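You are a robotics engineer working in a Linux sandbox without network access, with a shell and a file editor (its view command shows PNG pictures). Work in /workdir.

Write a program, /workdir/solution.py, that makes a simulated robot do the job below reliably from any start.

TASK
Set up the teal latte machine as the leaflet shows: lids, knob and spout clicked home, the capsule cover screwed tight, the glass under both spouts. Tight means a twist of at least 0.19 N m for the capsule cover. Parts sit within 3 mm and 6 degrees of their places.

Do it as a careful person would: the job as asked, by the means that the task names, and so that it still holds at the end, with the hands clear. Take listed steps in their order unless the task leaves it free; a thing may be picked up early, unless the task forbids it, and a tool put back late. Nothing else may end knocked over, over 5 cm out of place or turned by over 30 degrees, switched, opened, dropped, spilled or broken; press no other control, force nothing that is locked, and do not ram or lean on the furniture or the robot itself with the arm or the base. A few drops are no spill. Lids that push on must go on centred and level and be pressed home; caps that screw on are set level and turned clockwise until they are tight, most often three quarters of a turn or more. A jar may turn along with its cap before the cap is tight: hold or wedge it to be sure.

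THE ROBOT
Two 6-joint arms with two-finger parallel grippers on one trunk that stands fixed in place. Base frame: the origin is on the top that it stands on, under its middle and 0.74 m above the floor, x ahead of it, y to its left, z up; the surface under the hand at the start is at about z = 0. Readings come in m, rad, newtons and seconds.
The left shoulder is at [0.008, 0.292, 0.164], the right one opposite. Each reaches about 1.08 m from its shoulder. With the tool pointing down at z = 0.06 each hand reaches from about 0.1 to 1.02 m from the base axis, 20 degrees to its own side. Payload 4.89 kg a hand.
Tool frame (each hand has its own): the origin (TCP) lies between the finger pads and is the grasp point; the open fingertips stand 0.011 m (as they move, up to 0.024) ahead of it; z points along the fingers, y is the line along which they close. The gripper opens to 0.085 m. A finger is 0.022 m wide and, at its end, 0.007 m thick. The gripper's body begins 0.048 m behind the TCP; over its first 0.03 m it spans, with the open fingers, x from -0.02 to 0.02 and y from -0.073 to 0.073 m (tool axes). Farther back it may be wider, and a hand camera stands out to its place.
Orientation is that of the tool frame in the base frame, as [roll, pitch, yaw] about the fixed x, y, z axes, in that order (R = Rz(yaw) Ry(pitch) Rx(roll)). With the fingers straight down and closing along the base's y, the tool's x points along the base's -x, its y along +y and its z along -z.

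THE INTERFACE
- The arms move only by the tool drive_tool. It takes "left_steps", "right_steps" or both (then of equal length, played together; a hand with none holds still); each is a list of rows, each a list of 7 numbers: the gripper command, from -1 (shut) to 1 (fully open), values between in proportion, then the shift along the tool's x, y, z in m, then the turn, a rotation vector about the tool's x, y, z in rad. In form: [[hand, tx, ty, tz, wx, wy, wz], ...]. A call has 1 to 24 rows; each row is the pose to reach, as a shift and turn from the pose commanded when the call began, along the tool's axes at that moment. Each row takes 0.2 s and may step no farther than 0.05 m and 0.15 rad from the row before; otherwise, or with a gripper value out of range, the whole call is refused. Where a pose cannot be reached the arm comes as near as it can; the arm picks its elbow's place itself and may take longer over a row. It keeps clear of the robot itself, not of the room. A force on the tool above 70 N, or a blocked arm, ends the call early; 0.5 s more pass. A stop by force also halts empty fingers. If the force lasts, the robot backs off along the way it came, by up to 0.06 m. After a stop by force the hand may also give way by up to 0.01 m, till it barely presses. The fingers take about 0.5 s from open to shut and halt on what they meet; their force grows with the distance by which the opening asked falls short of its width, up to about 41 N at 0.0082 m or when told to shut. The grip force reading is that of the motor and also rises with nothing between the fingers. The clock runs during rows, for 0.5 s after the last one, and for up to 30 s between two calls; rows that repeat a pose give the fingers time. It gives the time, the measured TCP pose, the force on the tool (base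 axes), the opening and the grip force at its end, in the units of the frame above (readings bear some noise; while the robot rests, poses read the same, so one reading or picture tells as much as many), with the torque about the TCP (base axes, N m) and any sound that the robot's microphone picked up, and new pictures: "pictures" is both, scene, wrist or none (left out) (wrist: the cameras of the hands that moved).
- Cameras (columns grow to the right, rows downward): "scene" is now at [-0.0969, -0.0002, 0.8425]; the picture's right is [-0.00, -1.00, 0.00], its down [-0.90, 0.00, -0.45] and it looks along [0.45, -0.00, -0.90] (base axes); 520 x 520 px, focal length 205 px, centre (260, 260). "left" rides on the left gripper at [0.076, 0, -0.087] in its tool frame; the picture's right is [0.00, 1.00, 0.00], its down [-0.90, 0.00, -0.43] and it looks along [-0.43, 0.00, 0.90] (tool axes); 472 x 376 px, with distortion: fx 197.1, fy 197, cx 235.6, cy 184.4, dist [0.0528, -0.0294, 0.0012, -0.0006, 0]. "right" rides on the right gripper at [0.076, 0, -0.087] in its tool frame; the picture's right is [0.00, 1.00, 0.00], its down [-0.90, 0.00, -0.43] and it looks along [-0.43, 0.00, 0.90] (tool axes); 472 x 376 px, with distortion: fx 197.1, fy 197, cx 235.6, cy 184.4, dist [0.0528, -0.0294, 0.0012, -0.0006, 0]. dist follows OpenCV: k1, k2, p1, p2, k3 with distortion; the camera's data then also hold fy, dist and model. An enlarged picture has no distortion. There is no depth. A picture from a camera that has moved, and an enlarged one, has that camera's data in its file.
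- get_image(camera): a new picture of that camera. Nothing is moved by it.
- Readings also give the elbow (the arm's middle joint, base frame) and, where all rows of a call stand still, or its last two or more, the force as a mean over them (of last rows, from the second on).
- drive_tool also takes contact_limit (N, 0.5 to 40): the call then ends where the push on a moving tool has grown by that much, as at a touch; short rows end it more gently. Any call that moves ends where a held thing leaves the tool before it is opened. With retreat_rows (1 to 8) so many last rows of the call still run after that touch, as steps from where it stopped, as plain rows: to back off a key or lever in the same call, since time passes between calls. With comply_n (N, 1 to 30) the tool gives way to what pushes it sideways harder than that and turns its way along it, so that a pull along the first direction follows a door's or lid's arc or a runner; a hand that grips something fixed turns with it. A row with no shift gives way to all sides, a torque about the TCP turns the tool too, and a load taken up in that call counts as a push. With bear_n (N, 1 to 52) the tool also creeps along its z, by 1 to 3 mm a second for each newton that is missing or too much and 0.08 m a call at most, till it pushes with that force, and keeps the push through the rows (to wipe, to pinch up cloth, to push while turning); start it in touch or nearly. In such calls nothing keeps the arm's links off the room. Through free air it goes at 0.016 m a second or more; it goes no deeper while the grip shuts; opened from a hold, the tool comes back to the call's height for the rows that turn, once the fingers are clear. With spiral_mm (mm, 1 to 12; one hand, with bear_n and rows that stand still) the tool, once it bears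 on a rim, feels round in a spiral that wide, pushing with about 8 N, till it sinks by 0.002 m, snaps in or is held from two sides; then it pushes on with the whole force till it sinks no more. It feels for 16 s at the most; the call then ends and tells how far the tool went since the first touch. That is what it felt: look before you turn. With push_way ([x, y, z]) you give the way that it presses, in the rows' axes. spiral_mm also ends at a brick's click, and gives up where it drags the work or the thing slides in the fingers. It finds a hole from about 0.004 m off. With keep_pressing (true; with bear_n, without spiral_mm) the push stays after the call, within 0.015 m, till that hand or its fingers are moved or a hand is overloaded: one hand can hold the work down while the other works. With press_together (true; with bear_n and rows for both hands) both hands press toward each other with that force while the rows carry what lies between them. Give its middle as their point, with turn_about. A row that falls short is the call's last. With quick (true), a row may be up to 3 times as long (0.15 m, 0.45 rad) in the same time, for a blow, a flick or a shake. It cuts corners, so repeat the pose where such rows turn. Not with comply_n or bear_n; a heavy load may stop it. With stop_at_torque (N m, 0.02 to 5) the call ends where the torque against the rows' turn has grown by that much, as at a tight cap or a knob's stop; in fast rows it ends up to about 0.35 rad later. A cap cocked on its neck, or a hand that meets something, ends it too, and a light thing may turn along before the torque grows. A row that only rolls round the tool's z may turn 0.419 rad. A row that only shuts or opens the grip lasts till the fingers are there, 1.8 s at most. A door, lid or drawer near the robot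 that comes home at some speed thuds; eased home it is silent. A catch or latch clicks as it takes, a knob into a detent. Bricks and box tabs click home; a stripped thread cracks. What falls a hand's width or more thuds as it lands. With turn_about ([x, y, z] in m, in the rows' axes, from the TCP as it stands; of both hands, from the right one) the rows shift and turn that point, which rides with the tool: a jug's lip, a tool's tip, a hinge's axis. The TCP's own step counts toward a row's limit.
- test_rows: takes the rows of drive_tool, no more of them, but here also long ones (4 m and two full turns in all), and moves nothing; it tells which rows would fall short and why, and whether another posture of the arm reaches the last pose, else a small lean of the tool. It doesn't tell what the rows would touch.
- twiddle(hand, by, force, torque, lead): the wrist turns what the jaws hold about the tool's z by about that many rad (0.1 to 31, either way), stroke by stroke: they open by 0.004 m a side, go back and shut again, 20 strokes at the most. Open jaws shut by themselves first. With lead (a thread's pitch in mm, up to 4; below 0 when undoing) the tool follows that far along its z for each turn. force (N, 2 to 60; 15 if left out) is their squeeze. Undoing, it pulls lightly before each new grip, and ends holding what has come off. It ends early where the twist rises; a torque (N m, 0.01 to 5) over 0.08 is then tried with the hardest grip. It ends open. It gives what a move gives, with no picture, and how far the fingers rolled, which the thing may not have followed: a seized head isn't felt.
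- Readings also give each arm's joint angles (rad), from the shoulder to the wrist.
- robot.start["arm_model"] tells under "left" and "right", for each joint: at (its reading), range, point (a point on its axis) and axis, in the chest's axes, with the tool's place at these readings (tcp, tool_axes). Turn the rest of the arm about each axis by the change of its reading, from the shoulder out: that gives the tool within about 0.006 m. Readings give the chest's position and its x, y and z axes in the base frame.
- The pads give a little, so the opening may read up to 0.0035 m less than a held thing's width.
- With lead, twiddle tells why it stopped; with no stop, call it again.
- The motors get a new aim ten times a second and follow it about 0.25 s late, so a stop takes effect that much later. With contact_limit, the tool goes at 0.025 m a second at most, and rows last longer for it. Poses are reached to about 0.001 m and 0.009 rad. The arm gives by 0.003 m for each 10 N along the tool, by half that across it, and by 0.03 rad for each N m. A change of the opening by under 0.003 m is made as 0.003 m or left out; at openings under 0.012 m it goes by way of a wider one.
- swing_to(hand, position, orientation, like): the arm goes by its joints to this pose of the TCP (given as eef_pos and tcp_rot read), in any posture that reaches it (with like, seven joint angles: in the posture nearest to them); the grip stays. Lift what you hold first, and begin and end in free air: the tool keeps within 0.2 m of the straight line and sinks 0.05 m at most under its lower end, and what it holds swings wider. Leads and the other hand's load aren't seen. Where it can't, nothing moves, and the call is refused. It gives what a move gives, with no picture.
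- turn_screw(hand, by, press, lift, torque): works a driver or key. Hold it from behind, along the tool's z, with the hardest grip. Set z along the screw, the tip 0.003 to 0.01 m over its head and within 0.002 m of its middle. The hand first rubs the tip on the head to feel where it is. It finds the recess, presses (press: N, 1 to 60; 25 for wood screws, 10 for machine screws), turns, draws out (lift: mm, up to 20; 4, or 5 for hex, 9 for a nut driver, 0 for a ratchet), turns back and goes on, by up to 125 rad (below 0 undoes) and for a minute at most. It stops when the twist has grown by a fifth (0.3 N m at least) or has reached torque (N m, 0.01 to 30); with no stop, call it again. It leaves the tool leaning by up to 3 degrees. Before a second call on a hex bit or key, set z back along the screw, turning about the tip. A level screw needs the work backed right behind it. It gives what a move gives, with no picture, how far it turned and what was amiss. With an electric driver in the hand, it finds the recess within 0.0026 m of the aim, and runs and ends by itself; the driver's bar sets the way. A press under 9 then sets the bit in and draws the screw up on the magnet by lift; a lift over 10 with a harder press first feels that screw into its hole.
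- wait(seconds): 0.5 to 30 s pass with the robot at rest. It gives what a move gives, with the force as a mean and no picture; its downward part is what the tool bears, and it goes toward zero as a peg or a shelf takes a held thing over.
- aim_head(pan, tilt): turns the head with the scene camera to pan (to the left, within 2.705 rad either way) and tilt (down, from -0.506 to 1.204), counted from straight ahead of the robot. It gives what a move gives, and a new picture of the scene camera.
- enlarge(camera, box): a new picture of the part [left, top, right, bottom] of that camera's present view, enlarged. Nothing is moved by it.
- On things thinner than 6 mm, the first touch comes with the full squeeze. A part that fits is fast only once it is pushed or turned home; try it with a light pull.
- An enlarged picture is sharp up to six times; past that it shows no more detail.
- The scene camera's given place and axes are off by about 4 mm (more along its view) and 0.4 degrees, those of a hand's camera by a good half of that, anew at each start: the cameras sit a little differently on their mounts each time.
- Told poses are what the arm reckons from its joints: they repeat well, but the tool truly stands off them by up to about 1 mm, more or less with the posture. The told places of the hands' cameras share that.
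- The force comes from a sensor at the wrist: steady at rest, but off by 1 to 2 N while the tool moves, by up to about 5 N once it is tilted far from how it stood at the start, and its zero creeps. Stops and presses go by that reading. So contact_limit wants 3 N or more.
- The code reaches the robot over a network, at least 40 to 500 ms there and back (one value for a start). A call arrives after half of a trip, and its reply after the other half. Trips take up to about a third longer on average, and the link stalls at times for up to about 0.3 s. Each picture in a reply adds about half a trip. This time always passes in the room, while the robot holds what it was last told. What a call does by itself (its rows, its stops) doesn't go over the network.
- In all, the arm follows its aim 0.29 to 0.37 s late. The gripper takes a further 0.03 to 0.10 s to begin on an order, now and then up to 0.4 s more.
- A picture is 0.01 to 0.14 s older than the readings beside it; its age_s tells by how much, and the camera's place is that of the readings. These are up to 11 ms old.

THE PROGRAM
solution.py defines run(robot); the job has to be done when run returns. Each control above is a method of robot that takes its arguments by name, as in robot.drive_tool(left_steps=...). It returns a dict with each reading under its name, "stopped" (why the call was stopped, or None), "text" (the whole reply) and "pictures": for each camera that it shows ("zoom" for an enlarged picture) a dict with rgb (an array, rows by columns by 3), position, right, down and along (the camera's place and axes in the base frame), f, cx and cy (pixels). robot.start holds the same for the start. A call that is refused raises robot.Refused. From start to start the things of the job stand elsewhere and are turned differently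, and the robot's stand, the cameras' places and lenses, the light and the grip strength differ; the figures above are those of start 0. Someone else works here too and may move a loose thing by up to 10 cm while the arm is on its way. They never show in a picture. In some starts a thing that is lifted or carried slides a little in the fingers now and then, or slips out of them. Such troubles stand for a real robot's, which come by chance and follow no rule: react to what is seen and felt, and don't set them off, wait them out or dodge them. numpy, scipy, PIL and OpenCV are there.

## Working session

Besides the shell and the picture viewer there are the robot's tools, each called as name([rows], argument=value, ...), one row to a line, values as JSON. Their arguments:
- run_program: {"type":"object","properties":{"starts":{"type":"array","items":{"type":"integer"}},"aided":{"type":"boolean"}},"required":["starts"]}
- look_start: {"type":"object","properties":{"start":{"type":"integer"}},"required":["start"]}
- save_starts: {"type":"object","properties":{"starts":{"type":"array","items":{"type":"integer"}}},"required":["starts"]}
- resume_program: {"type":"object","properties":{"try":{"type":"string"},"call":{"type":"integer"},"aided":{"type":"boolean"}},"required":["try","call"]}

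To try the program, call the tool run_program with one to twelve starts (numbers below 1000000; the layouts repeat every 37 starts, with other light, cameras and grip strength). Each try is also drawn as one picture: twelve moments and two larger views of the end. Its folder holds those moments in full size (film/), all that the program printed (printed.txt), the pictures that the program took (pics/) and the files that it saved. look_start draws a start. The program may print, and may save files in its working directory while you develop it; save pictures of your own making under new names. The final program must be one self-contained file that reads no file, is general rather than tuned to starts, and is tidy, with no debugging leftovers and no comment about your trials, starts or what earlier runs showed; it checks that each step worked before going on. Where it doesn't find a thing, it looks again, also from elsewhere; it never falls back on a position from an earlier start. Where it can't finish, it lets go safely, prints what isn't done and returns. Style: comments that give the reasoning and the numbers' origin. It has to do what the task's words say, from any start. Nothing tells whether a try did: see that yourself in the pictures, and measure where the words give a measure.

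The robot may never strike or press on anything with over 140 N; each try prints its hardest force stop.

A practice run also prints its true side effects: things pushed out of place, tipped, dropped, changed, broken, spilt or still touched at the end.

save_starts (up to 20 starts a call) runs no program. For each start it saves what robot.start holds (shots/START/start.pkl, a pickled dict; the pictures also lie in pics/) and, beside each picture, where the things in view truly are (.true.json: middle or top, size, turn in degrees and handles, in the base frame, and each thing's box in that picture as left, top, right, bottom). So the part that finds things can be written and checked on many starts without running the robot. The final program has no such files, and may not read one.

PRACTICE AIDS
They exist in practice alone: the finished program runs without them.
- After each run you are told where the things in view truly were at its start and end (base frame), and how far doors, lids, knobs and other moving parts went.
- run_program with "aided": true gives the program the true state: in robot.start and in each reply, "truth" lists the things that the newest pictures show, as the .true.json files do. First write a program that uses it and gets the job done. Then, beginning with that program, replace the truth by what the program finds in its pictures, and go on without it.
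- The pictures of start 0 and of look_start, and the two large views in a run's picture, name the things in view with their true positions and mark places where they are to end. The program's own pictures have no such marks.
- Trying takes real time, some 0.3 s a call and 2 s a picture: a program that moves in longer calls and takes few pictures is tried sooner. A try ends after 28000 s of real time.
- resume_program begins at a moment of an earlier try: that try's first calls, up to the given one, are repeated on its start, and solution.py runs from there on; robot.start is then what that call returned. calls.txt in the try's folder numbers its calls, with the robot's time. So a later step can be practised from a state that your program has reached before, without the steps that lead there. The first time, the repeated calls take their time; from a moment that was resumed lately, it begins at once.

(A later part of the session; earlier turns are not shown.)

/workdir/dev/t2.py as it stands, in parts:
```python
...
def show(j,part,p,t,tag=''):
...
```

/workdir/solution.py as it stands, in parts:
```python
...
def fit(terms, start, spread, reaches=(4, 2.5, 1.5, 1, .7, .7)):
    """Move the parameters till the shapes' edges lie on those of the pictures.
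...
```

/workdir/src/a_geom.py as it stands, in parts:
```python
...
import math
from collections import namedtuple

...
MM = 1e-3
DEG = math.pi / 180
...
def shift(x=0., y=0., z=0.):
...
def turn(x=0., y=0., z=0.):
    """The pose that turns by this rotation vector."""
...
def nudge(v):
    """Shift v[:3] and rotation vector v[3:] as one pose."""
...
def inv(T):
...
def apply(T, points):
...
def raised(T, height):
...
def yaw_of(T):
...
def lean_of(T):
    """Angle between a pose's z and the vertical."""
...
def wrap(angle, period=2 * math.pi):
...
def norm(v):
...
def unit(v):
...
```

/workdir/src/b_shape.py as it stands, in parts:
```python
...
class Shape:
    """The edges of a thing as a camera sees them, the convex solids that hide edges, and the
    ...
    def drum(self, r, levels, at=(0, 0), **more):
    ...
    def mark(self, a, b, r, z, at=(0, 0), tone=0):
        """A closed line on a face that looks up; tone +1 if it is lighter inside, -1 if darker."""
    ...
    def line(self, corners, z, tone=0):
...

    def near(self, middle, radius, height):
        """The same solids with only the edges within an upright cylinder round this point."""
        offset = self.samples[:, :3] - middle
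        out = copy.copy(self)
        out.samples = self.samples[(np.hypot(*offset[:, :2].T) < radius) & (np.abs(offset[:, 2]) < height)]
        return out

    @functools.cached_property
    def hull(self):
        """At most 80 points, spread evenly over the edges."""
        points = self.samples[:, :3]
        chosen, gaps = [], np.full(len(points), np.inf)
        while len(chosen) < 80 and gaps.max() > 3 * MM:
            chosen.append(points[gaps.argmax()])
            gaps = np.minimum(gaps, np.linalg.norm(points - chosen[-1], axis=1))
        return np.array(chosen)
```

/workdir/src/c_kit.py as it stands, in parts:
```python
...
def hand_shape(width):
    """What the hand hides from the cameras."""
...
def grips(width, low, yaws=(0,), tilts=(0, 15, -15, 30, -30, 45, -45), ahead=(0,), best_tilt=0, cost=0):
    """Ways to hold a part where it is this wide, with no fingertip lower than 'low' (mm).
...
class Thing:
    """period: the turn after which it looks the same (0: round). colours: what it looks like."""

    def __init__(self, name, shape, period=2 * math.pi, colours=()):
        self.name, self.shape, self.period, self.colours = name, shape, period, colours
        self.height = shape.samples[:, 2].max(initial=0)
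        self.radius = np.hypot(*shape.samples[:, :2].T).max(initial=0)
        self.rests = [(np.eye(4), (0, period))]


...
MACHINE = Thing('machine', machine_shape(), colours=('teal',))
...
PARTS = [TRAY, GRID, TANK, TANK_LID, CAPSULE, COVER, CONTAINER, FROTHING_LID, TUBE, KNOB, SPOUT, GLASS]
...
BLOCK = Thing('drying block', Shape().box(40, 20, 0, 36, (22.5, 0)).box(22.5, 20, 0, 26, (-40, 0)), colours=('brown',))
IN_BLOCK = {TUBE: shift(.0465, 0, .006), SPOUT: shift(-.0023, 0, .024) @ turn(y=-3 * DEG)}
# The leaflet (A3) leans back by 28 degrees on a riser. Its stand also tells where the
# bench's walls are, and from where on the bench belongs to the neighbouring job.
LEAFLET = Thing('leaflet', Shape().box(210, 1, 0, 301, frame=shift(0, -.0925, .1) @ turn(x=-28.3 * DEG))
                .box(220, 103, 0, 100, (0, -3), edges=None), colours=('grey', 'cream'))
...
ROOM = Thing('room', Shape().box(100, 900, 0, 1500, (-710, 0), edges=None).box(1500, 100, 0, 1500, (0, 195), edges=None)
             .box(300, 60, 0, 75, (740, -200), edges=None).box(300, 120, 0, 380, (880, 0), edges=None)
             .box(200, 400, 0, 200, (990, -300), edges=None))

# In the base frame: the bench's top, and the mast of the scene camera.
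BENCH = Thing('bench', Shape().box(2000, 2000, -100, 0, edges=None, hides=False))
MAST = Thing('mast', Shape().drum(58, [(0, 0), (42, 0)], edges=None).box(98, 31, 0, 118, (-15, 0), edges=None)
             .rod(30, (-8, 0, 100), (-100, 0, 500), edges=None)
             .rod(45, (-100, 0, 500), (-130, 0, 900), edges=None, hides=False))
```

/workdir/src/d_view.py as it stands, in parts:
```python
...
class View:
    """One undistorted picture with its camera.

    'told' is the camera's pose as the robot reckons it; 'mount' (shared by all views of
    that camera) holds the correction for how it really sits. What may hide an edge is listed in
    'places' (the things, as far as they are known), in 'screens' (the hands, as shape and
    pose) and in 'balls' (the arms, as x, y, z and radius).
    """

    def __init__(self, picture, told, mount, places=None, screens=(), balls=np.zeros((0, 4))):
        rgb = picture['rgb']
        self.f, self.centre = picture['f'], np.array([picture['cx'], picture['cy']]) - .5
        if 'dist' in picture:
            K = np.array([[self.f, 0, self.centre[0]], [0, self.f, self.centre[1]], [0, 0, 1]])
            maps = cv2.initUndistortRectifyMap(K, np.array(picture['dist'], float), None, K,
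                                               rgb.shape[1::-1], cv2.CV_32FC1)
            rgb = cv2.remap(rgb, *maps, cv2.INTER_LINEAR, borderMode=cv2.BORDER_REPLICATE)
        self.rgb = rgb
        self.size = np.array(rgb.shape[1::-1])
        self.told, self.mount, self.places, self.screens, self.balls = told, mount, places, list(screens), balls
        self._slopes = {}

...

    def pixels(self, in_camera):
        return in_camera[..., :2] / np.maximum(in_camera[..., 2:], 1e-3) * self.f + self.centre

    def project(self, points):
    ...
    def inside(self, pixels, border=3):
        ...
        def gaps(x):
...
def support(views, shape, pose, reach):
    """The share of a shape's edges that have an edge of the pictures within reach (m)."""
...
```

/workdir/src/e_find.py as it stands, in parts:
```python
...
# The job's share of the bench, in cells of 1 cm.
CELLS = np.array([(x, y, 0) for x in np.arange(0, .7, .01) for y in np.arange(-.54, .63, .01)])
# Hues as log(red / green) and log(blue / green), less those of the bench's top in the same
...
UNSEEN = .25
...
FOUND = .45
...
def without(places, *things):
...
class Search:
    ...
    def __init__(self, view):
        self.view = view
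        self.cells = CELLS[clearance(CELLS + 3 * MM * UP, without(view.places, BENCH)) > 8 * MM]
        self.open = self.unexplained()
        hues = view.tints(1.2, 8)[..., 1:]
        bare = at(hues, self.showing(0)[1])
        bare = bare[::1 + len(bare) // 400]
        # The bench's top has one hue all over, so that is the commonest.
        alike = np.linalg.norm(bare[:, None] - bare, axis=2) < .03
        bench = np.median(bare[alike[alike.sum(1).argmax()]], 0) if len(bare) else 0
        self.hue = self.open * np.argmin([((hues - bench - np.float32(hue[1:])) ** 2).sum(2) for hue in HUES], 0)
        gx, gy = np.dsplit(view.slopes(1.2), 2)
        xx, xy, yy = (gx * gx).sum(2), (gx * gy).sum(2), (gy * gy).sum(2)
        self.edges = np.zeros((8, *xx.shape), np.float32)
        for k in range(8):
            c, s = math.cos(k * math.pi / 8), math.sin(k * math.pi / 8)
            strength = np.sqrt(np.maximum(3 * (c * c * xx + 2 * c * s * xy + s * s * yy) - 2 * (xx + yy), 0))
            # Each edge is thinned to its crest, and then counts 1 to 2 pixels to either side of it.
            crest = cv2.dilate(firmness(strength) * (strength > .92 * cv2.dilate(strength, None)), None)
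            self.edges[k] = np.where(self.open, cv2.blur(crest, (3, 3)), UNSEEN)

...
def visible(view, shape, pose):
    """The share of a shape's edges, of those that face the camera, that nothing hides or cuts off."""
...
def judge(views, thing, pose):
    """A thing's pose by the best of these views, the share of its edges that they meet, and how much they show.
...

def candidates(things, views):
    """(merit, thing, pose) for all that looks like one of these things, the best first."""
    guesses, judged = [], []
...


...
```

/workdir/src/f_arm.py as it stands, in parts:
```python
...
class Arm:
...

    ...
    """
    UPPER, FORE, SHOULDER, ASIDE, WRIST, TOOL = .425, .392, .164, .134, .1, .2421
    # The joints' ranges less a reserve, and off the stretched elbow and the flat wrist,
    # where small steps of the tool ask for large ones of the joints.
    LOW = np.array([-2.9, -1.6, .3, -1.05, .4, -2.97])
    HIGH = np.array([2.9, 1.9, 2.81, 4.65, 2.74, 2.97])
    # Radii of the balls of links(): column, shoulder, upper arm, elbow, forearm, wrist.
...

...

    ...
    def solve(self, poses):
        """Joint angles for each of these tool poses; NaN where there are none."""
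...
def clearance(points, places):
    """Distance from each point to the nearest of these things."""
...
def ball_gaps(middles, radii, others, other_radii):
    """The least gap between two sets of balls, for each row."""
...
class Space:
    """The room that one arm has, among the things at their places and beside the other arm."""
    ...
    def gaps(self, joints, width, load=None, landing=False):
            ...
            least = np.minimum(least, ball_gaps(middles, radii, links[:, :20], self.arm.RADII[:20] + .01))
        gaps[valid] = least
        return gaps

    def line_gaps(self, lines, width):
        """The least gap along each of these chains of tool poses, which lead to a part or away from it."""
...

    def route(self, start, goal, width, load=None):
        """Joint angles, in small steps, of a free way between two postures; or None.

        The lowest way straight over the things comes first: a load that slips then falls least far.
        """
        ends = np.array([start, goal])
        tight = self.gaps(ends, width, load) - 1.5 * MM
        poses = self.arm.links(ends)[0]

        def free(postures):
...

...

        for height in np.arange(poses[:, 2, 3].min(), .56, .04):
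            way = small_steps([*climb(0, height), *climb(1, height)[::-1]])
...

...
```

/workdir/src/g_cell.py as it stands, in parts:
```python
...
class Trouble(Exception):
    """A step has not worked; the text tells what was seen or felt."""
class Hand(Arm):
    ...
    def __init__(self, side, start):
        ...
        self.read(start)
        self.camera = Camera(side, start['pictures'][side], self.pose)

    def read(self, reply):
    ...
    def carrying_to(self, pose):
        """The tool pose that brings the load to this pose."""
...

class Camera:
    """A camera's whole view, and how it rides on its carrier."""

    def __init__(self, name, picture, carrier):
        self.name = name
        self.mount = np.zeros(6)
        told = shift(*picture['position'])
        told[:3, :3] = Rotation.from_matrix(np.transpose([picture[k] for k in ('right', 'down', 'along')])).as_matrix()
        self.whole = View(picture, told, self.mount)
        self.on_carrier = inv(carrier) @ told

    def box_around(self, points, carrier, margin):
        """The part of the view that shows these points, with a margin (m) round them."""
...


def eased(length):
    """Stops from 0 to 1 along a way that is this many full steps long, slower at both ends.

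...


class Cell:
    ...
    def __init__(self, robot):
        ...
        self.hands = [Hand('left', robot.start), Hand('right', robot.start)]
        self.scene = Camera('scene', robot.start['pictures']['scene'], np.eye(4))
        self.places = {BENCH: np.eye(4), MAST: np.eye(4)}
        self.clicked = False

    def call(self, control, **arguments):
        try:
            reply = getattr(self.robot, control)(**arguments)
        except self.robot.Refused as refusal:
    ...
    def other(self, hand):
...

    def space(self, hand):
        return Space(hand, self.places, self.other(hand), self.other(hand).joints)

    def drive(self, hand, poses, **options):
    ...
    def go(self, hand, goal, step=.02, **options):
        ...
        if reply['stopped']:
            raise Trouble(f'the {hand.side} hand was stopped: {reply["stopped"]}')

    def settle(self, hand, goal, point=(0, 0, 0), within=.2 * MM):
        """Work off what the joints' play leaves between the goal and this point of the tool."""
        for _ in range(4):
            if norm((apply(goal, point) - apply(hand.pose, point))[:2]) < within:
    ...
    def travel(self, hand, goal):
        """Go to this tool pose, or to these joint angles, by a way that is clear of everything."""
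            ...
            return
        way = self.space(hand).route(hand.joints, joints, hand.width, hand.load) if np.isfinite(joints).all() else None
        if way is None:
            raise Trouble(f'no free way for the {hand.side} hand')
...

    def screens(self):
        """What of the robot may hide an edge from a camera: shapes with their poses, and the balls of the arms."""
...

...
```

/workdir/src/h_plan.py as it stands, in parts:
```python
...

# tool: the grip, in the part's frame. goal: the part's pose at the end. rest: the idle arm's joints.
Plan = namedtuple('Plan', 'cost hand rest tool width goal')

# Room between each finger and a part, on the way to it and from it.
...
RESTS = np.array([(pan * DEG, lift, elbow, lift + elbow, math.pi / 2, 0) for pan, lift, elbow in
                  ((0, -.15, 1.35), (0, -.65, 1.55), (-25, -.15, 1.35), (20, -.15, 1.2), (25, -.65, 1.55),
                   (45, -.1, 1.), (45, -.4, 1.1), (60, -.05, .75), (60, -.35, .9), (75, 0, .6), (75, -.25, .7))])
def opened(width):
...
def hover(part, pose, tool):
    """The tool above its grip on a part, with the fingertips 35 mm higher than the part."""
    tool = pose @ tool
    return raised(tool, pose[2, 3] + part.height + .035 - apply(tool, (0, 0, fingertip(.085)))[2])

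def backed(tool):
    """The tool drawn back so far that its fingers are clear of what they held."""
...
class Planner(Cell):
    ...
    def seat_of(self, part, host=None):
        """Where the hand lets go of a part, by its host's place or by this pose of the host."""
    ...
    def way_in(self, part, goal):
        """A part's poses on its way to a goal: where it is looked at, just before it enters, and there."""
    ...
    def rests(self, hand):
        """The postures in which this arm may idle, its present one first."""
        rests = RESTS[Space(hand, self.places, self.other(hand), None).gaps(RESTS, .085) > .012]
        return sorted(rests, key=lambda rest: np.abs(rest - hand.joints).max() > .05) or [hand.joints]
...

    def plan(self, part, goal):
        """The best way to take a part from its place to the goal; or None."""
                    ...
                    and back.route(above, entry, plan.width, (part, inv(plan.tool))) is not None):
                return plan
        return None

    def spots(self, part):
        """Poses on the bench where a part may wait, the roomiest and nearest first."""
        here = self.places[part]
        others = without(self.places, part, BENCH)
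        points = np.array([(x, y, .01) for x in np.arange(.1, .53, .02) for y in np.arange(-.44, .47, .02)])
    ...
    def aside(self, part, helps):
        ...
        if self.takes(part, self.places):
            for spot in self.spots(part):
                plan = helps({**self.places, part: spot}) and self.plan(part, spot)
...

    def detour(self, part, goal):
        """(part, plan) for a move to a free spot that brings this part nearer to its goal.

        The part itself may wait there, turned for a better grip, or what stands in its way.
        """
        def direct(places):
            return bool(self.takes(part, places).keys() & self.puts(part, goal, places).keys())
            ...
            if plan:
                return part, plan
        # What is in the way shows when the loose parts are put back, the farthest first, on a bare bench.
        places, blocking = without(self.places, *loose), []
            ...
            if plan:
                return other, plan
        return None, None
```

View /tmp/m.png

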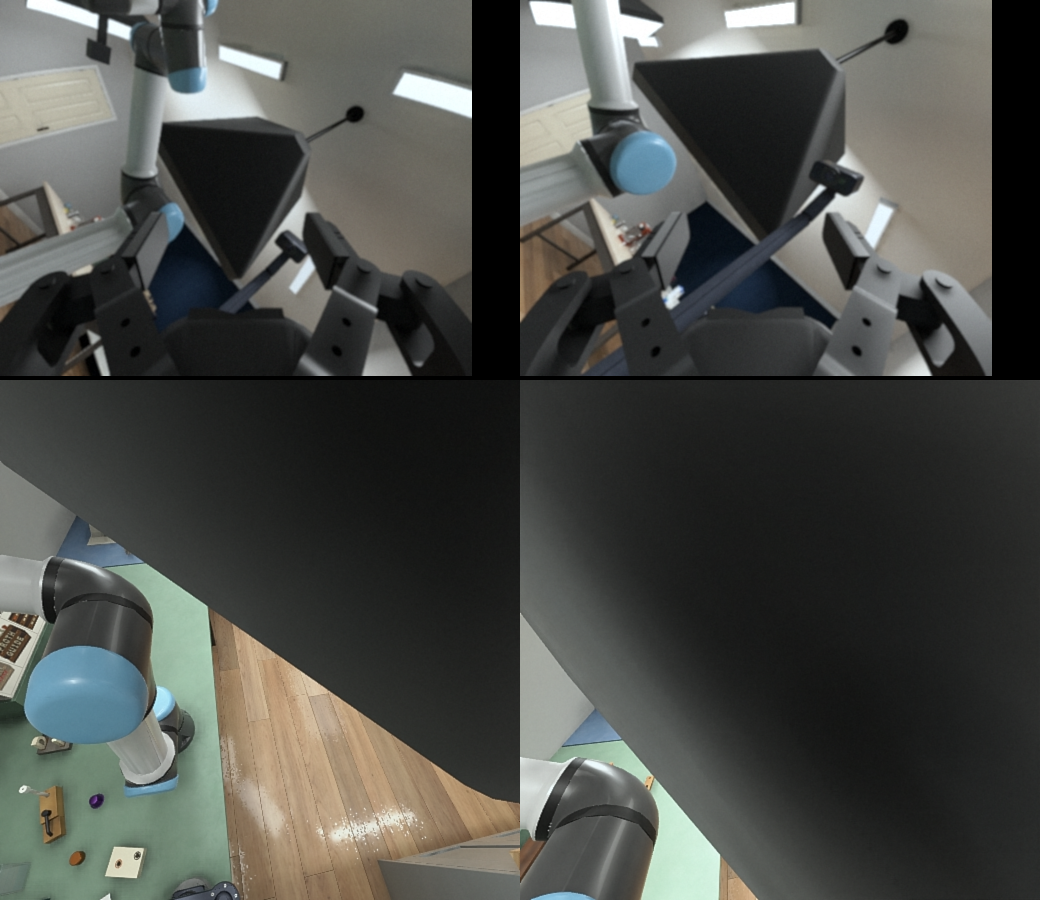

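```bash
cd /workdir && cp -r src /tmp/src_before_rewrite && python3 - <<'EOF'
import re
def sub(path, a, b, n=1):
    s=open(path).read(); assert s.count(a)>=1, (path,a); assert n==0 or s.count(a)==n,(path,a,s.count(a)); open(path,'w').write(s.replace(a,b))

# ---- kit
sub('src/c_kit.py', '''    """period: the turn after which it looks the same (0: round). colours: what it looks like."""
''','''    """period: the turn after which it looks the same (0: round). colours: what it looks like.

    rests: the ways in which it may lie on the bench, each with a span of headings. What looks
    nearly the same turned by half is tried in both halves.
    """
''')
sub('src/c_kit.py', "        self.rests = [(np.eye(4), (0, period))]\n", "        self.rests = [(np.eye(4), (start, min(start + math.pi, period))) for start in np.arange(0, period or 1, math.pi)]\n")
sub('src/c_kit.py', '''# bench's walls are, and from where on the bench belongs to the neighbouring job.''', '''# bench's walls and the pendant lamp are, and from where on the bench belongs to the neighbouring job.''')
sub('src/c_kit.py', '''             .box(200, 400, 0, 200, (990, -300), edges=None))''', '''             .box(200, 400, 0, 200, (990, -300), edges=None)
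             .drum(340, [(700, 0), (1400, 0)], (300, -634), edges=None, hides=False))''')

# ---- view
sub('src/d_view.py', '''    def pixels(self, in_camera):''', '''    def shrunk(self, factor):
        cx, cy = (self.centre + .5) * factor
        rgb = cv2.resize(self.rgb, None, fx=factor, fy=factor, interpolation=cv2.INTER_AREA)
        return View(dict(rgb=rgb, f=self.f * factor, cx=cx, cy=cy),
                    self.told, self.mount, self.places, self.screens, self.balls)

    def pixels(self, in_camera):''')

# ---- find
sub('src/e_find.py', "np.arange(0, .7, .01)", "np.arange(-.03, .7, .01)")
sub('src/e_find.py', '''        self.view = view
        self.cells''', '''        # The tolerances below, which count in pixels, suit at most 0.9 of them to the millimetre.
        scale = view.f * max(-view.pose[2, 2], .3) / view.pose[2, 3]
        self.view = view = view.shrunk(900 / scale) if scale > 900 else view
        self.cells''')
s=open('src/e_find.py').read()
s=s[:s.index('def candidates(')]+'''def candidates(things, views, hunches=()):
    """(merit, thing, pose) for all that looks like one of these things, the best first.

    The hunches, each a thing and a pose, are judged along with what the search turns up.
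    """
    guesses, judged = [(1, thing, pose) for thing, pose in hunches], []
    for search in map(Search, views):
        for thing in things:
            for rest, yaws in thing.rests:
                guesses += [(rough, thing, pose) for rough, pose in search.guesses(thing, rest, yaws)[:3] if rough > .3]
    for _, thing, pose in sorted(guesses, key=lambda guess: -guess[0]):
        if not any(other is thing and alike(thing, pose, found) for _, other, found in judged):
            found, met, shown = judge(views, thing, pose)
            judged.append(((met * shown + UNSEEN * .2) / (shown + .2), thing, found))
    return sorted(judged, key=lambda candidate: -candidate[0])


def alike(thing, a, b):
    step = inv(a) @ b
    return norm(step[:3, 3]) < 5 * MM and lean_of(step) < .2 and abs(wrap(yaw_of(step), thing.period or 1e-9)) < .1


def on_bench(thing, pose):
    return apply(pose, thing.shape.hull)[:, 2].min() < 3.5 * MM


def vacant(thing, pose, places):
    """Whether none of these things stands where this one would stand on the bench."""
    points = np.vstack([thing.shape.hull, [frame[:3, 3] for frame, _ in thing.shape.blocks]])
    return not on_bench(thing, pose) or clearance(apply(pose, points), without(places, BENCH, ROOM)).min() > -3 * MM
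'''
open('src/e_find.py','w').write(s)

# ---- arm
sub('src/f_arm.py', '''    # The joints' ranges less a reserve, and off the stretched elbow and the flat wrist,
    # where small steps of the tool ask for large ones of the joints.''', '''    # The joints' ranges less a reserve, and off the stretched elbow and the flat wrist, where small steps
    # of the tool ask for large ones of the joints. A tighter elbow would fold the wrist onto the shoulder.''')
sub('src/f_arm.py', "[2.9, 1.9, 2.81,", "[2.9, 1.9, 2.74,")
sub('src/f_arm.py', '''        gaps[valid] = least
''', '''        folded = ball_gaps(links[:, 22:], self.arm.RADII[22:], links[:, :12], self.arm.RADII[:12] + .022)
        gaps[valid] = np.minimum(least, folded)
''')
sub('src/f_arm.py', '''    def route(self, start, goal, width, load=None):
        """Joint angles, in small steps, of a free way between two postures; or None.

        The lowest way straight over the things comes first: a load that slips then falls least far.
        """''', '''    def route(self, start, goal, width, load=None, floor=0.):
        """Joint angles, in small steps, of a free way between two postures; or None.

        The lowest way straight over the things, and over the floor, comes first: a load that
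        slips then falls least far.
        """''')
sub('src/f_arm.py', "np.arange(poses[:, 2, 3].min(), .56, .04)", "np.arange(max(floor, poses[:, 2, 3].min()), .56, .04)")

# ---- cell
sub('src/g_cell.py', '''        self.places = {BENCH: np.eye(4), MAST: np.eye(4)}
        self.clicked = False
''', '''        self.places = {BENCH: np.eye(4), MAST: np.eye(4)}
        self.seated = []
        # (thing, pose) for where a missing thing may be: still to be looked at, and looked at in vain.
        self.hunches, self.tried = [], []
        self.clicked = False
''')
sub('src/g_cell.py', '''    def space(self, hand):
        return Space(hand, self.places, self.other(hand), self.other(hand).joints)
''', '''    def missing(self):
        held = [hand.load[0] for hand in self.hands if hand.load]
        return [thing for thing in (MACHINE, BLOCK, *PARTS) if thing not in (*self.places, *self.seated, *held)]

    def open_hunches(self):
        """The hunches that are still worth a look; the block's holes count among them."""
        holes = [(part, self.places[BLOCK] @ hole) for part, hole in IN_BLOCK.items() if BLOCK in self.places]
        return [(thing, pose) for thing, pose in holes + self.hunches
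                if thing in self.missing() and vacant(thing, pose, self.places)
                and not any(other is thing and alike(thing, pose, there) for other, there in self.tried)]

    def with_seated(self, places):
        """Add to these places those of the parts that sit on the machine."""
        for part in self.seated:
            if part.host in places:
                places.setdefault(part, places[part.host] @ part.seat)
        return places

    def space(self, hand, beside=True):
        """The hand's room among all that is known or suspected, with the other arm beside it or not."""
        places = self.with_seated({**dict(self.open_hunches()[::-1]), **self.places})
        return Space(hand, places, self.other(hand), self.other(hand).joints if beside else None)
''')
sub('src/g_cell.py', '''            raise Trouble(f'the {hand.side} hand was stopped: {reply["stopped"]}')

    def settle''', '''            raise Trouble(f'the {hand.side} hand was stopped: {reply["stopped"]}')
        if norm(hand.pose[:3, 3] - goal[:3, 3]) > 6 * MM:
            raise Trouble(f'the {hand.side} hand fell short of its goal')

    def settle''')
sub('src/g_cell.py', '''        way = self.space(hand).route(hand.joints, joints, hand.width, hand.load) if np.isfinite(joints).all() else None
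        if way is None:''', '''        # While a thing's place isn't known, the hand keeps above the tallest.
        way = self.space(hand).route(hand.joints, joints, hand.width, hand.load, .25 * bool(self.missing()))
        if way is None:''')
sub('src/f_arm.py', '''        ends = np.array([start, goal])
''', '''        ends = np.array([start, goal])
        if not np.isfinite(ends).all():
            return None
''')
s=open('src/g_cell.py').read()
s=s[:s.index('    def screens(self):')]+'''    def outlook(self, hand, joints=None, picture=None):
        """What this hand's camera (None: the scene camera) has in sight, as the arm stands or with these joints.

        Without a picture it serves to work out what would show.
        """
        camera, carrier, shapes, balls = hand.camera if hand else self.scene, np.eye(4), [], []
        for each in self.hands:
            supposed = each is hand and joints is not None
            poses, links = each.links(joints if supposed else each.joints)
            pose = poses[0] if supposed else each.pose
            carrier = pose if each is hand else carrier
            balls.append(np.c_[links[0], each.RADII])
            shapes.append((hand_shape(round(each.width, 3)), pose))
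            if each.load:
                shapes.append((each.load[0].shape, pose @ each.load[1]))
        return View(picture or camera.whole, carrier @ camera.on_carrier, camera.mount,
                    self.places, shapes, np.vstack(balls))

    def look(self, hand, points, margin=.012):
        """A picture by this hand's camera (None: the scene camera), enlarged to these points and a margin (m)."""
        view = self.outlook(hand)
        in_camera = apply(inv(view.pose), points)
        pixels, pad = view.pixels(in_camera), margin * view.f / max(in_camera[:, 2].min(), .05)
        low, high = np.clip(pixels.min(0) - pad, 0, view.size), np.clip(pixels.max(0) + pad, 0, view.size)
        # Enlarging by more than six shows no more detail.
        span = view.size * np.clip(((high - low) / view.size).max(), 1 / 6, 1)
        corner = np.clip((low + high - span) / 2, 0, view.size - span)
        box = [int(round(edge)) for edge in (*corner, *(corner + span))]
        reply = self.call('enlarge', camera=hand.side if hand else 'scene', box=box)
        return self.outlook(hand, picture=reply['pictures']['zoom'])
'''
a=s.index('class Camera:'); b=s.index('def eased(')
s=s[:a]+'''class Camera:
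    """A camera's lens and whole picture, and how it rides on its carrier: as told, and the correction to that."""

    def __init__(self, picture, carrier):
        self.whole = {key: picture[key] for key in ('rgb', 'f', 'cx', 'cy')}
        told = shift(*picture['position'])
        told[:3, :3] = Rotation.from_matrix(np.transpose([picture[k] for k in ('right', 'down', 'along')])).as_matrix()
        self.on_carrier = inv(carrier) @ told
        self.mount = np.zeros(6)


'''+s[b:]
s=s.replace("Camera(side, start['pictures'][side], self.pose)","Camera(start['pictures'][side], self.pose)").replace("Camera('scene', robot.start['pictures']['scene'], np.eye(4))","Camera(robot.start['pictures']['scene'], np.eye(4))")
open('src/g_cell.py','w').write(s)

# only enlarged pictures are used, and they come without distortion
s=open('src/d_view.py').read()
a=s.index("        rgb = picture['rgb']"); b=s.index("        self.told, self.mount")
s=s[:a]+'''        self.rgb, self.size = picture['rgb'], np.array(picture['rgb'].shape[1::-1])
        self.f, self.centre = picture['f'], np.array([picture['cx'], picture['cy']]) - .5
'''+s[b:]
s=s.replace('"""One undistorted picture with its camera.','"""An enlarged picture, which has no distortion, with its camera.')
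s=s.replace("def __init__(self, picture, told, mount, places=None, screens=(), balls=np.zeros((0, 4))):","def __init__(self, picture, told, mount, places, screens, balls):").replace("places, list(screens), balls","places, screens, balls")
open('src/d_view.py','w').write(s)
EOF
grep -n "on_bench" src/*.py
```

```text
src/e_find.py:165:def on_bench(thing, pose):
src/e_find.py:172:    return not on_bench(thing, pose) or clearance(apply(pose, points), without(places, BENCH, ROOM)).min() > -3 * MM
src/h_plan.py:38:def on_bench(pose):
src/h_plan.py:62:        if on_bench(goal):
src/h_plan.py:127:        if on_bench(goal):
src/i_job.py:75:        self.places[part], met = refit([view], part.shape, pose, ON_BENCH if on_bench(pose) else STUCK)
src/i_job.py:144:        if not on_bench(goal):
src/i_job.py:148:        if on_bench(goal):
src/i_job.py:170:        catch = 0 if on_bench(goal) else part.catch
src/i_job.py:172:        limit = 7 if part in (TUBE, KNOB, SPOUT) and not on_bench(goal) else 4
```

```bash
cd /workdir && python3 - <<'EOF'
def sub(path, a, b, n=1):
    s=open(path).read(); assert s.count(a)>=1, (path,a); assert n==0 or s.count(a)==n,(path,a,s.count(a)); open(path,'w').write(s.replace(a,b))
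sub('src/e_find.py', "    return apply(pose, thing.shape.hull)[:, 2].min() < 3.5 * MM\n", "    return thing.shape.heights(pose)[0] < 3.5 * MM\n")
sub('src/b_shape.py', '''    @functools.cached_property
    def hull''', '''    def heights(self, pose):
        """The lowest and the highest z of the blocks, with the shape at this pose."""
        ends = []
        for frame, size in self.blocks:
            up = pose[2] @ frame
            half = np.abs(up[:3]) @ (size[:3] - (size[3], size[3], 0)) + size[3] * norm(up[:2])
            ends += [up[3] - half, up[3] + half]
        return min(ends), max(ends)

    @functools.cached_property
    def hull''')
P='src/h_plan.py'
sub(P, '''# tool: the grip, in the part's frame. goal: the part's pose at the end. rest: the idle arm's joints.
Plan = namedtuple('Plan', 'cost hand rest tool width goal')
''', '''# rest: the idle arm's joints. grip: the number of the grip, tool: its pose in the part's frame.
# spot: where on the bench the part goes (None: into its seat), spin: how it is turned there.
Plan = namedtuple('Plan', 'cost part hand rest grip tool spot spin')
''')
sub(P, '''def on_bench(pose):
    return pose[2, 3] < 3 * MM


''', '')
sub(P, "    return raised(tool, pose[2, 3] + part.height + .035 - apply", "    return raised(tool, part.shape.heights(pose)[1] + .035 - apply")
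sub(P, '''        self.seated = []

''', '''        self.failures = Counter()

''')
sub('src/a_geom.py', "from collections import namedtuple", "from collections import Counter, namedtuple")
sub(P, "on_bench(goal)", "on_bench(part, goal)", 2)
sub(P, "RESTS[Space(hand, self.places, self.other(hand), None).gaps(RESTS, .085) > .012]", "RESTS[self.space(hand, beside=False).gaps(RESTS, .085, hand.load) > .012]")
s=open(P).read()
a=s.index("    def plan(self, part, goal):"); b=s.index("    def spots(self, part):")
s=s[:a]+'''    def plan(self, part, spot=None):
        """The best way to take a part from its place to this spot, or else to its seat; or None."""
        goal = self.seat_of(part) if spot is None else spot
        takes, puts = self.takes(part, self.places), self.puts(part, goal, self.places)
        beside = {hand: [(rest, Space(hand, {}, self.other(hand), rest)) for rest in self.rests(self.other(hand))]
                  for hand in self.hands}
        plans = []
        for hand, index in filter(puts.get, takes):
            grip, take, put = part.grips[index], takes[hand, index], puts[hand, index]
            cost = take[0] + put[0] + grip.cost + self.failures[part, hand, index] ** 2 + self.failures[part, hand]
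            joints = hand.solve(take[2] + put[2])
            clear = ((order, rest) for order, (rest, space) in enumerate(beside[hand])
                     if space.gaps(joints, .085).min() > 5 * MM)
            plans += [Plan(cost + .3 * order, part, hand, rest, index, take[1] @ grip.tool, spot, put[1] @ inv(take[1]))
                      for order, rest in itertools.islice(clear, 2)]
        for plan in sorted(plans, key=lambda plan: plan.cost)[:8]:
            hand = plan.hand
            above, entry = hand.solve([hover(part, self.places[part], plan.tool),
                                       self.way_in(part, goal @ plan.spin)[0] @ plan.tool])
            there, back = (Space(hand, places, self.other(hand), plan.rest)
                           for places in (self.places, without(self.places, part)))
            if (there.route(hand.joints, above, .085) is not None
                    and back.route(above, entry, part.grips[plan.grip].width, (part, inv(plan.tool))) is not None):
                return plan
        return None

'''+s[b:]
s=s.replace('''    def spots(self, part):
        """Poses on the bench where a part may wait, the roomiest and nearest first."""
        here = self.places[part]
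''','''    def spots(self, part, here):
        """Poses on the bench where a part may wait, the roomiest and those nearest to this pose first."""
''')
s=s.replace("for spot in self.spots(part):","for spot in self.spots(part, self.places[part]):")
s=s.replace('''    def detour(self, part, goal):
        """(part, plan) for a move to a free spot that brings this part nearer to its goal.

        The part itself may wait there, turned for a better grip, or what stands in its way.
        """
''','''    def parking(self, hand):
        """A pose on the bench at which this hand can set down what it holds; or None."""
        part, space = hand.load[0], self.space(hand)
        for spot in self.spots(part, hand.load_pose):
            lines = [[hand.carrying_to(pose @ spin) for pose in self.way_in(part, spot)] for spin in part.turns]
            gaps = space.line_gaps([line + [backed(line[-1])] for line in lines], opened(hand.width))
            if gaps.max() > 2.5 * MM:
                return spot @ part.turns[gaps.argmax()]
        return None

    def detour(self, part):
        """A plan for a move to a free spot that brings this part nearer to its seat; or None.

        The part itself may wait there, turned for a better grip, or what stands in its way.
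        """
        goal = self.seat_of(part)

''')
s=s.replace("                return part, plan\n","                return plan\n").replace("                return other, plan\n        return None, None\n","                return plan\n        return None\n")
open(P,'w').write(s)
EOF
git -C /workdir status 2>/dev/null | head -1
rm src/i_job.py
cat > src/i_look.py <<'EOF'


# -------------------------------------------------------------- surveying

# A square of the bench, to be searched in one picture, and the places of such squares.
PATCH = Thing('patch', Shape().mark(110, 110, 0, 10).mark(55, 55, 0, 10))
PATCHES = [shift(x, y) for x in (.1, .3, .5) for y in (-.42, -.22, -.02, .18, .36, .54)]
# From this merit on, a guess is worth a close look.
HUNCH = .33


class Surveyor(Planner):
    """Finds the things: the scene camera gives hunches, which a hand's camera confirms."""

    def __init__(self, robot):
        super().__init__(robot)
        self.ready = False
        self.unfound = set()
        # Where to search first. The arms' feet hide most from the scene camera.
        self.trail = [hand.base * hand.mirror for hand in self.hands]

    def retire(self, *hands):
        for hand in hands:
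            self.travel(hand, self.rests(hand)[0])

    # --- looking

    def middle_view(self):
        """The scene camera's view of the middle of the bench, up to the leaflet's height."""
        return self.look(None, [(x, y, z) for x, z in ((.2, 0), (.72, .38)) for y in (-.3, .32)], 0)

    def tiles(self):
        """The scene camera's view of the whole bench, in six pictures that overlap."""
        return [self.look(None, [(x + a, y + b, 0) for a in (-.17, .17) for b in (-.19, .19)], 0)
                for x in (.15, .45) for y in (-.34, .02, .38)]

    def glance(self, thing, pose, hands, margin):
        """A picture of a thing by the first of these cameras that has it in sight as it stands; or None."""
        for hand in hands:
            view = self.outlook(hand)
            sight = view.pose[:3, 3] - pose[:3, 3]
            # At six times, a hand's camera has 1.8 pixels to the millimetre at 0.65 m.
            near = hand is None or norm(sight) < min(.65, 1.5 * sight[2])
            if near and visible(view, thing.shape, pose) > .9:
                return self.look(hand, apply(pose, thing.shape.hull), margin)
        return None

    def eye_at(self, hand, point, distance, heading, slant):
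        """The tool pose from which the hand's camera looks at this point, this far off the vertical.

        The point is put 15 degrees above the picture's middle, where the fingers don't hide it.
        """
        sight = unit(hand.camera.on_carrier[:3, :3] @ (0, -math.tan(15 * DEG), 1))
        tool = turn(z=heading) @ turn(y=math.pi - slant + math.asin(-sight[0]))
        return shift(*point) @ tool @ shift(*-(hand.camera.on_carrier[:3, 3] + distance * sight))

    def go_and_see(self, hand, thing, pose, margin, headings=np.arange(8) * 45 * DEG, distance=.38):
        """A picture of a thing from the place that shows most of it for the least way; or None."""
        self.retire(self.other(hand))
        points = apply(pose, thing.shape.hull)
        # Seen from 24 degrees off the vertical, both the top and the sides of a thing show well.
        slants, headings = np.transpose(list(itertools.product(np.array([24, 12, 36]) * DEG, headings)))
        joints = hand.solve([self.eye_at(hand, (points.min(0) + points.max(0)) / 2, distance, heading, slant)
                             for slant, heading in zip(slants, headings)])
        free = self.space(hand).gaps(joints, hand.width, hand.load) > .025
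        ways = np.abs(joints - hand.joints) @ (1, 1, 1, .5, .5, .3) + 4 * np.abs(slants - 24 * DEG)
        merits = {k: visible(self.outlook(hand, joints[k]), thing.shape, pose) - .02 * ways[k]
                  for k in np.flatnonzero(free)}
        for k in sorted(merits, key=merits.get, reverse=True)[:3]:
            if merits[k] > .2 and self.route(hand, joints[k]) is not None:
                self.travel(hand, joints[k])
                return self.look(hand, points, margin)
        return None

    def close_look(self, thing, pose, margin):
        """A picture of a thing by a hand's camera, a free and near one if it can be; or None."""
        hands = sorted(self.hands, key=lambda hand: (bool(hand.load), norm(hand.base * hand.mirror - pose[:3, 3])))
        return (self.glance(thing, pose, hands, margin)
                or next(filter(None, (self.go_and_see(hand, thing, pose, margin) for hand in hands)), None))

    # --- the cameras' mounts

    def calibrate(self, hand):
        """Find how the hand's camera really sits, from views of the machine from three sides."""
        machine = self.places[MACHINE]
        headings = yaw_of(machine) + (90 - hand.mirror[1] * np.array([0, -80, 80])) * DEG
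        views = list(filter(None, (self.go_and_see(hand, MACHINE, machine, .02, heading + np.array([0, -.3, .3]), .33)
                                   for heading in headings)))
        terms = [(view, MACHINE.shape, lambda x, view=view: inv(view.told @ nudge(x[6:])) @ machine @ nudge(x[:6]))
                 for view in views]
        spread = np.r_[10 * MM, 10 * MM, .3 * MM, .03 * DEG, .03 * DEG, 1.5 * DEG, [3.5 * MM] * 3, [.25 * DEG] * 3]
        x = fit(terms, np.zeros(12), spread, (20, 14, 10, 7, 5, 3, 2, 1.2, .8, .8))[0]
        hand.camera.mount[:] = x[6:]
        self.places[MACHINE] = machine @ nudge(x[:6])
        if len(views) < 2 or min(support([view], MACHINE.shape, self.places[MACHINE], 1.2 * MM) for view in views) < .35:
            raise Trouble(f'the {hand.side} camera does not show the machine where it was found')

    def get_bearings(self):
        """Find the machine and the leaflet, and by the machine how the three cameras sit."""
        self.places.pop(MACHINE, None)
        self.places.pop(LEAFLET, None)
        views = [self.middle_view()]
        for hand in (*self.hands, None):
            for merit, thing, pose in candidates([MACHINE, LEAFLET], views):
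                if merit > FOUND and vacant(thing, pose, self.places):
                    self.places.setdefault(thing, pose)
            if MACHINE in self.places and LEAFLET in self.places:
                break
            if hand is None:
                raise Trouble('the machine and its leaflet are not both in sight')
            self.retire(hand)
            views = [self.middle_view(), self.look(hand, [(.2, -.5, 0), (.2, .5, 0), (.7, 0, .4)], 0)]
        self.places[ROOM] = self.places[LEAFLET]
        # The hunches keep the shoulders off the tall things while the hands go round the machine.
        self.hunches = []
        self.suspect(self.tiles())
        for hand in self.hands:
            self.calibrate(hand)
        self.retire(*self.hands)
        view, machine = self.middle_view(), self.places[MACHINE]
        mount, met, _ = fit([(view, MACHINE.shape, lambda x: inv(view.told @ nudge(x)) @ machine)], np.zeros(6),
                            [4 * MM, 4 * MM, 6 * MM] + [.4 * DEG] * 3, (20, 14, 8, 5, 3, 2, 1.2, 1))
        if met < .4:
            raise Trouble('the scene camera does not show the machine where the hands saw it')
        self.scene.mount[:] = mount
        self.places[ROOM] = self.places[LEAFLET] = judge([view], LEAFLET, self.places[LEAFLET])[0]
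        self.ready = True

    # --- keeping track

    def suspect(self, views):
        self.hunches += [(thing, pose) for merit, thing, pose in candidates(self.missing(), views) if merit > HUNCH]

    def lose(self, thing, pose):
        """Give up a thing's place, with those of the parts on it, and search from this pose on."""
        riders = self.seated if thing is MACHINE else list(IN_BLOCK) if thing is BLOCK else []
        for lost in [thing] + [part for part in riders if thing is MACHINE or part not in self.seated]:
            self.places.pop(lost, None)
        self.hunches.append((thing, pose))
        self.trail = [pose[:3, 3]]

    def review(self):
        """Someone else works here too: see that what stands loose, and is in sight, has stayed where it was."""
        for thing, pose in without(self.places, BENCH, MAST, LEAFLET, ROOM).items():
            view = on_bench(thing, pose) and self.glance(thing, pose, [*self.hands, None], .015)
            if view:
                found, met, _ = judge([view], thing, pose)
                if met < .4 or norm(found[:3, 3] - pose[:3, 3]) > 5 * MM:
                    self.lose(thing, pose)

    def follow_hunches(self):
        """Take a close look at each hunch, and keep what that shows whole."""
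        for thing, pose in iter(lambda: next(iter(self.open_hunches()), None), None):
            view = self.close_look(thing, pose, .04)
            self.tried.append((thing, pose))
            if not view:
                continue
            view.places = without(self.with_seated({**self.places, thing: pose}), thing)
            for merit, other, found in candidates(self.missing(), [view], [(thing, pose)]):
                if (merit > FOUND and other in self.missing() and vacant(other, found, self.places)
                        and view.inside(view.project(apply(found, other.shape.hull))).all()):
                    self.places[other] = found
            self.with_seated(self.places)

    def survey(self, part):
        """Know where everything is. What has been searched for in vain is searched for again when its turn comes."""
        if self.ready:
            self.review()
        else:
            self.get_bearings()
        self.hunches.append((part, self.seat_of(part)) if part.host in self.places else (BENCH, np.eye(4)))
        self.follow_hunches()
        sought = set(self.missing()) - self.unfound | {MACHINE, part}
        for patch in [None] + sorted(PATCHES, key=lambda patch: min(norm(patch[:3, 3] - point) for point in self.trail)):
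            if not sought & set(self.missing()):
                break
            if patch is None:
                self.retire(*[hand for hand in self.hands if not hand.load])
            self.suspect([self.middle_view(), *self.tiles()] if patch is None
                         else list(filter(None, [self.close_look(PATCH, patch, .03)])))
            self.follow_hunches()
        self.hunches, self.tried, self.unfound = [], [], set(self.missing())
        for thing in {MACHINE, part} & self.unfound:
            raise Trouble(f'the {thing.name} is nowhere to be seen')
EOF
```

```text
(no output)
```

```bash
cd /workdir && grep -h "twiddle" runs/009_start39/printed.txt runs/009_start40/printed.txt | cut -c1-420; grep -h "twiddle" runs/009_start39/calls.txt | head; python3 --version; grep -c . runs/009_start39/calls.txt; grep -h -A1 "== screw" runs/009*/printed.txt | grep -o "fingers rolled.*" | cut -c1-100
```

```text
    #256 t=458 twiddle left p=[382.2  31.3 208.5] F=[ 0.5 -0.3 -0.2] M=[0.03 0.08 0.  ] w=68.4 ff=0.1 fingers rolled: 6.301 | strokes: 4
    #257 t=484 twiddle left p=[382.5  31.1 208.2] F=[ 0.7  0.  -0.2] M=[0.   0.11 0.  ] w=67.5 ff=0.0 fingers rolled: 3.002 | strokes: 4 | stopped: the twist at the wrist rose to the torque asked for
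    #212 t=415 twiddle right p=[397.1  79.6 208.8] F=[-0.5  0.4  0.6] M=[-0.09 -0.04 -0.03] w=68.8 ff=0.0 fingers rolled: 6.301 | strokes: 4
    #213 t=440 twiddle right p=[396.7  79.4 207.8] F=[ 0.   0.1 -0.4] M=[-0.04  0.01 -0.01] w=68.4 ff=0.2 fingers rolled: 3.002 | strokes: 4 | stopped: the twist at the wrist rose to the torque asked for
256 457.9 s twiddle
257 483.6 s twiddle
Python 3.13.15
618
fingers rolled: 6.301 | strokes: 4
fingers rolled: 6.301 | strokes: 4
fingers rolled: 6.301 | strokes: 4
fingers rolled: 6.301 | strokes: 4
fingers rolled: 6.301 | strokes: 4
fingers rolled: 6.301 | strokes: 4
fingers rolled: 6.301 | strokes: 4
fingers rolled: 6.301 | strokes: 4
fingers rolled: 6.301 | strokes: 4
```

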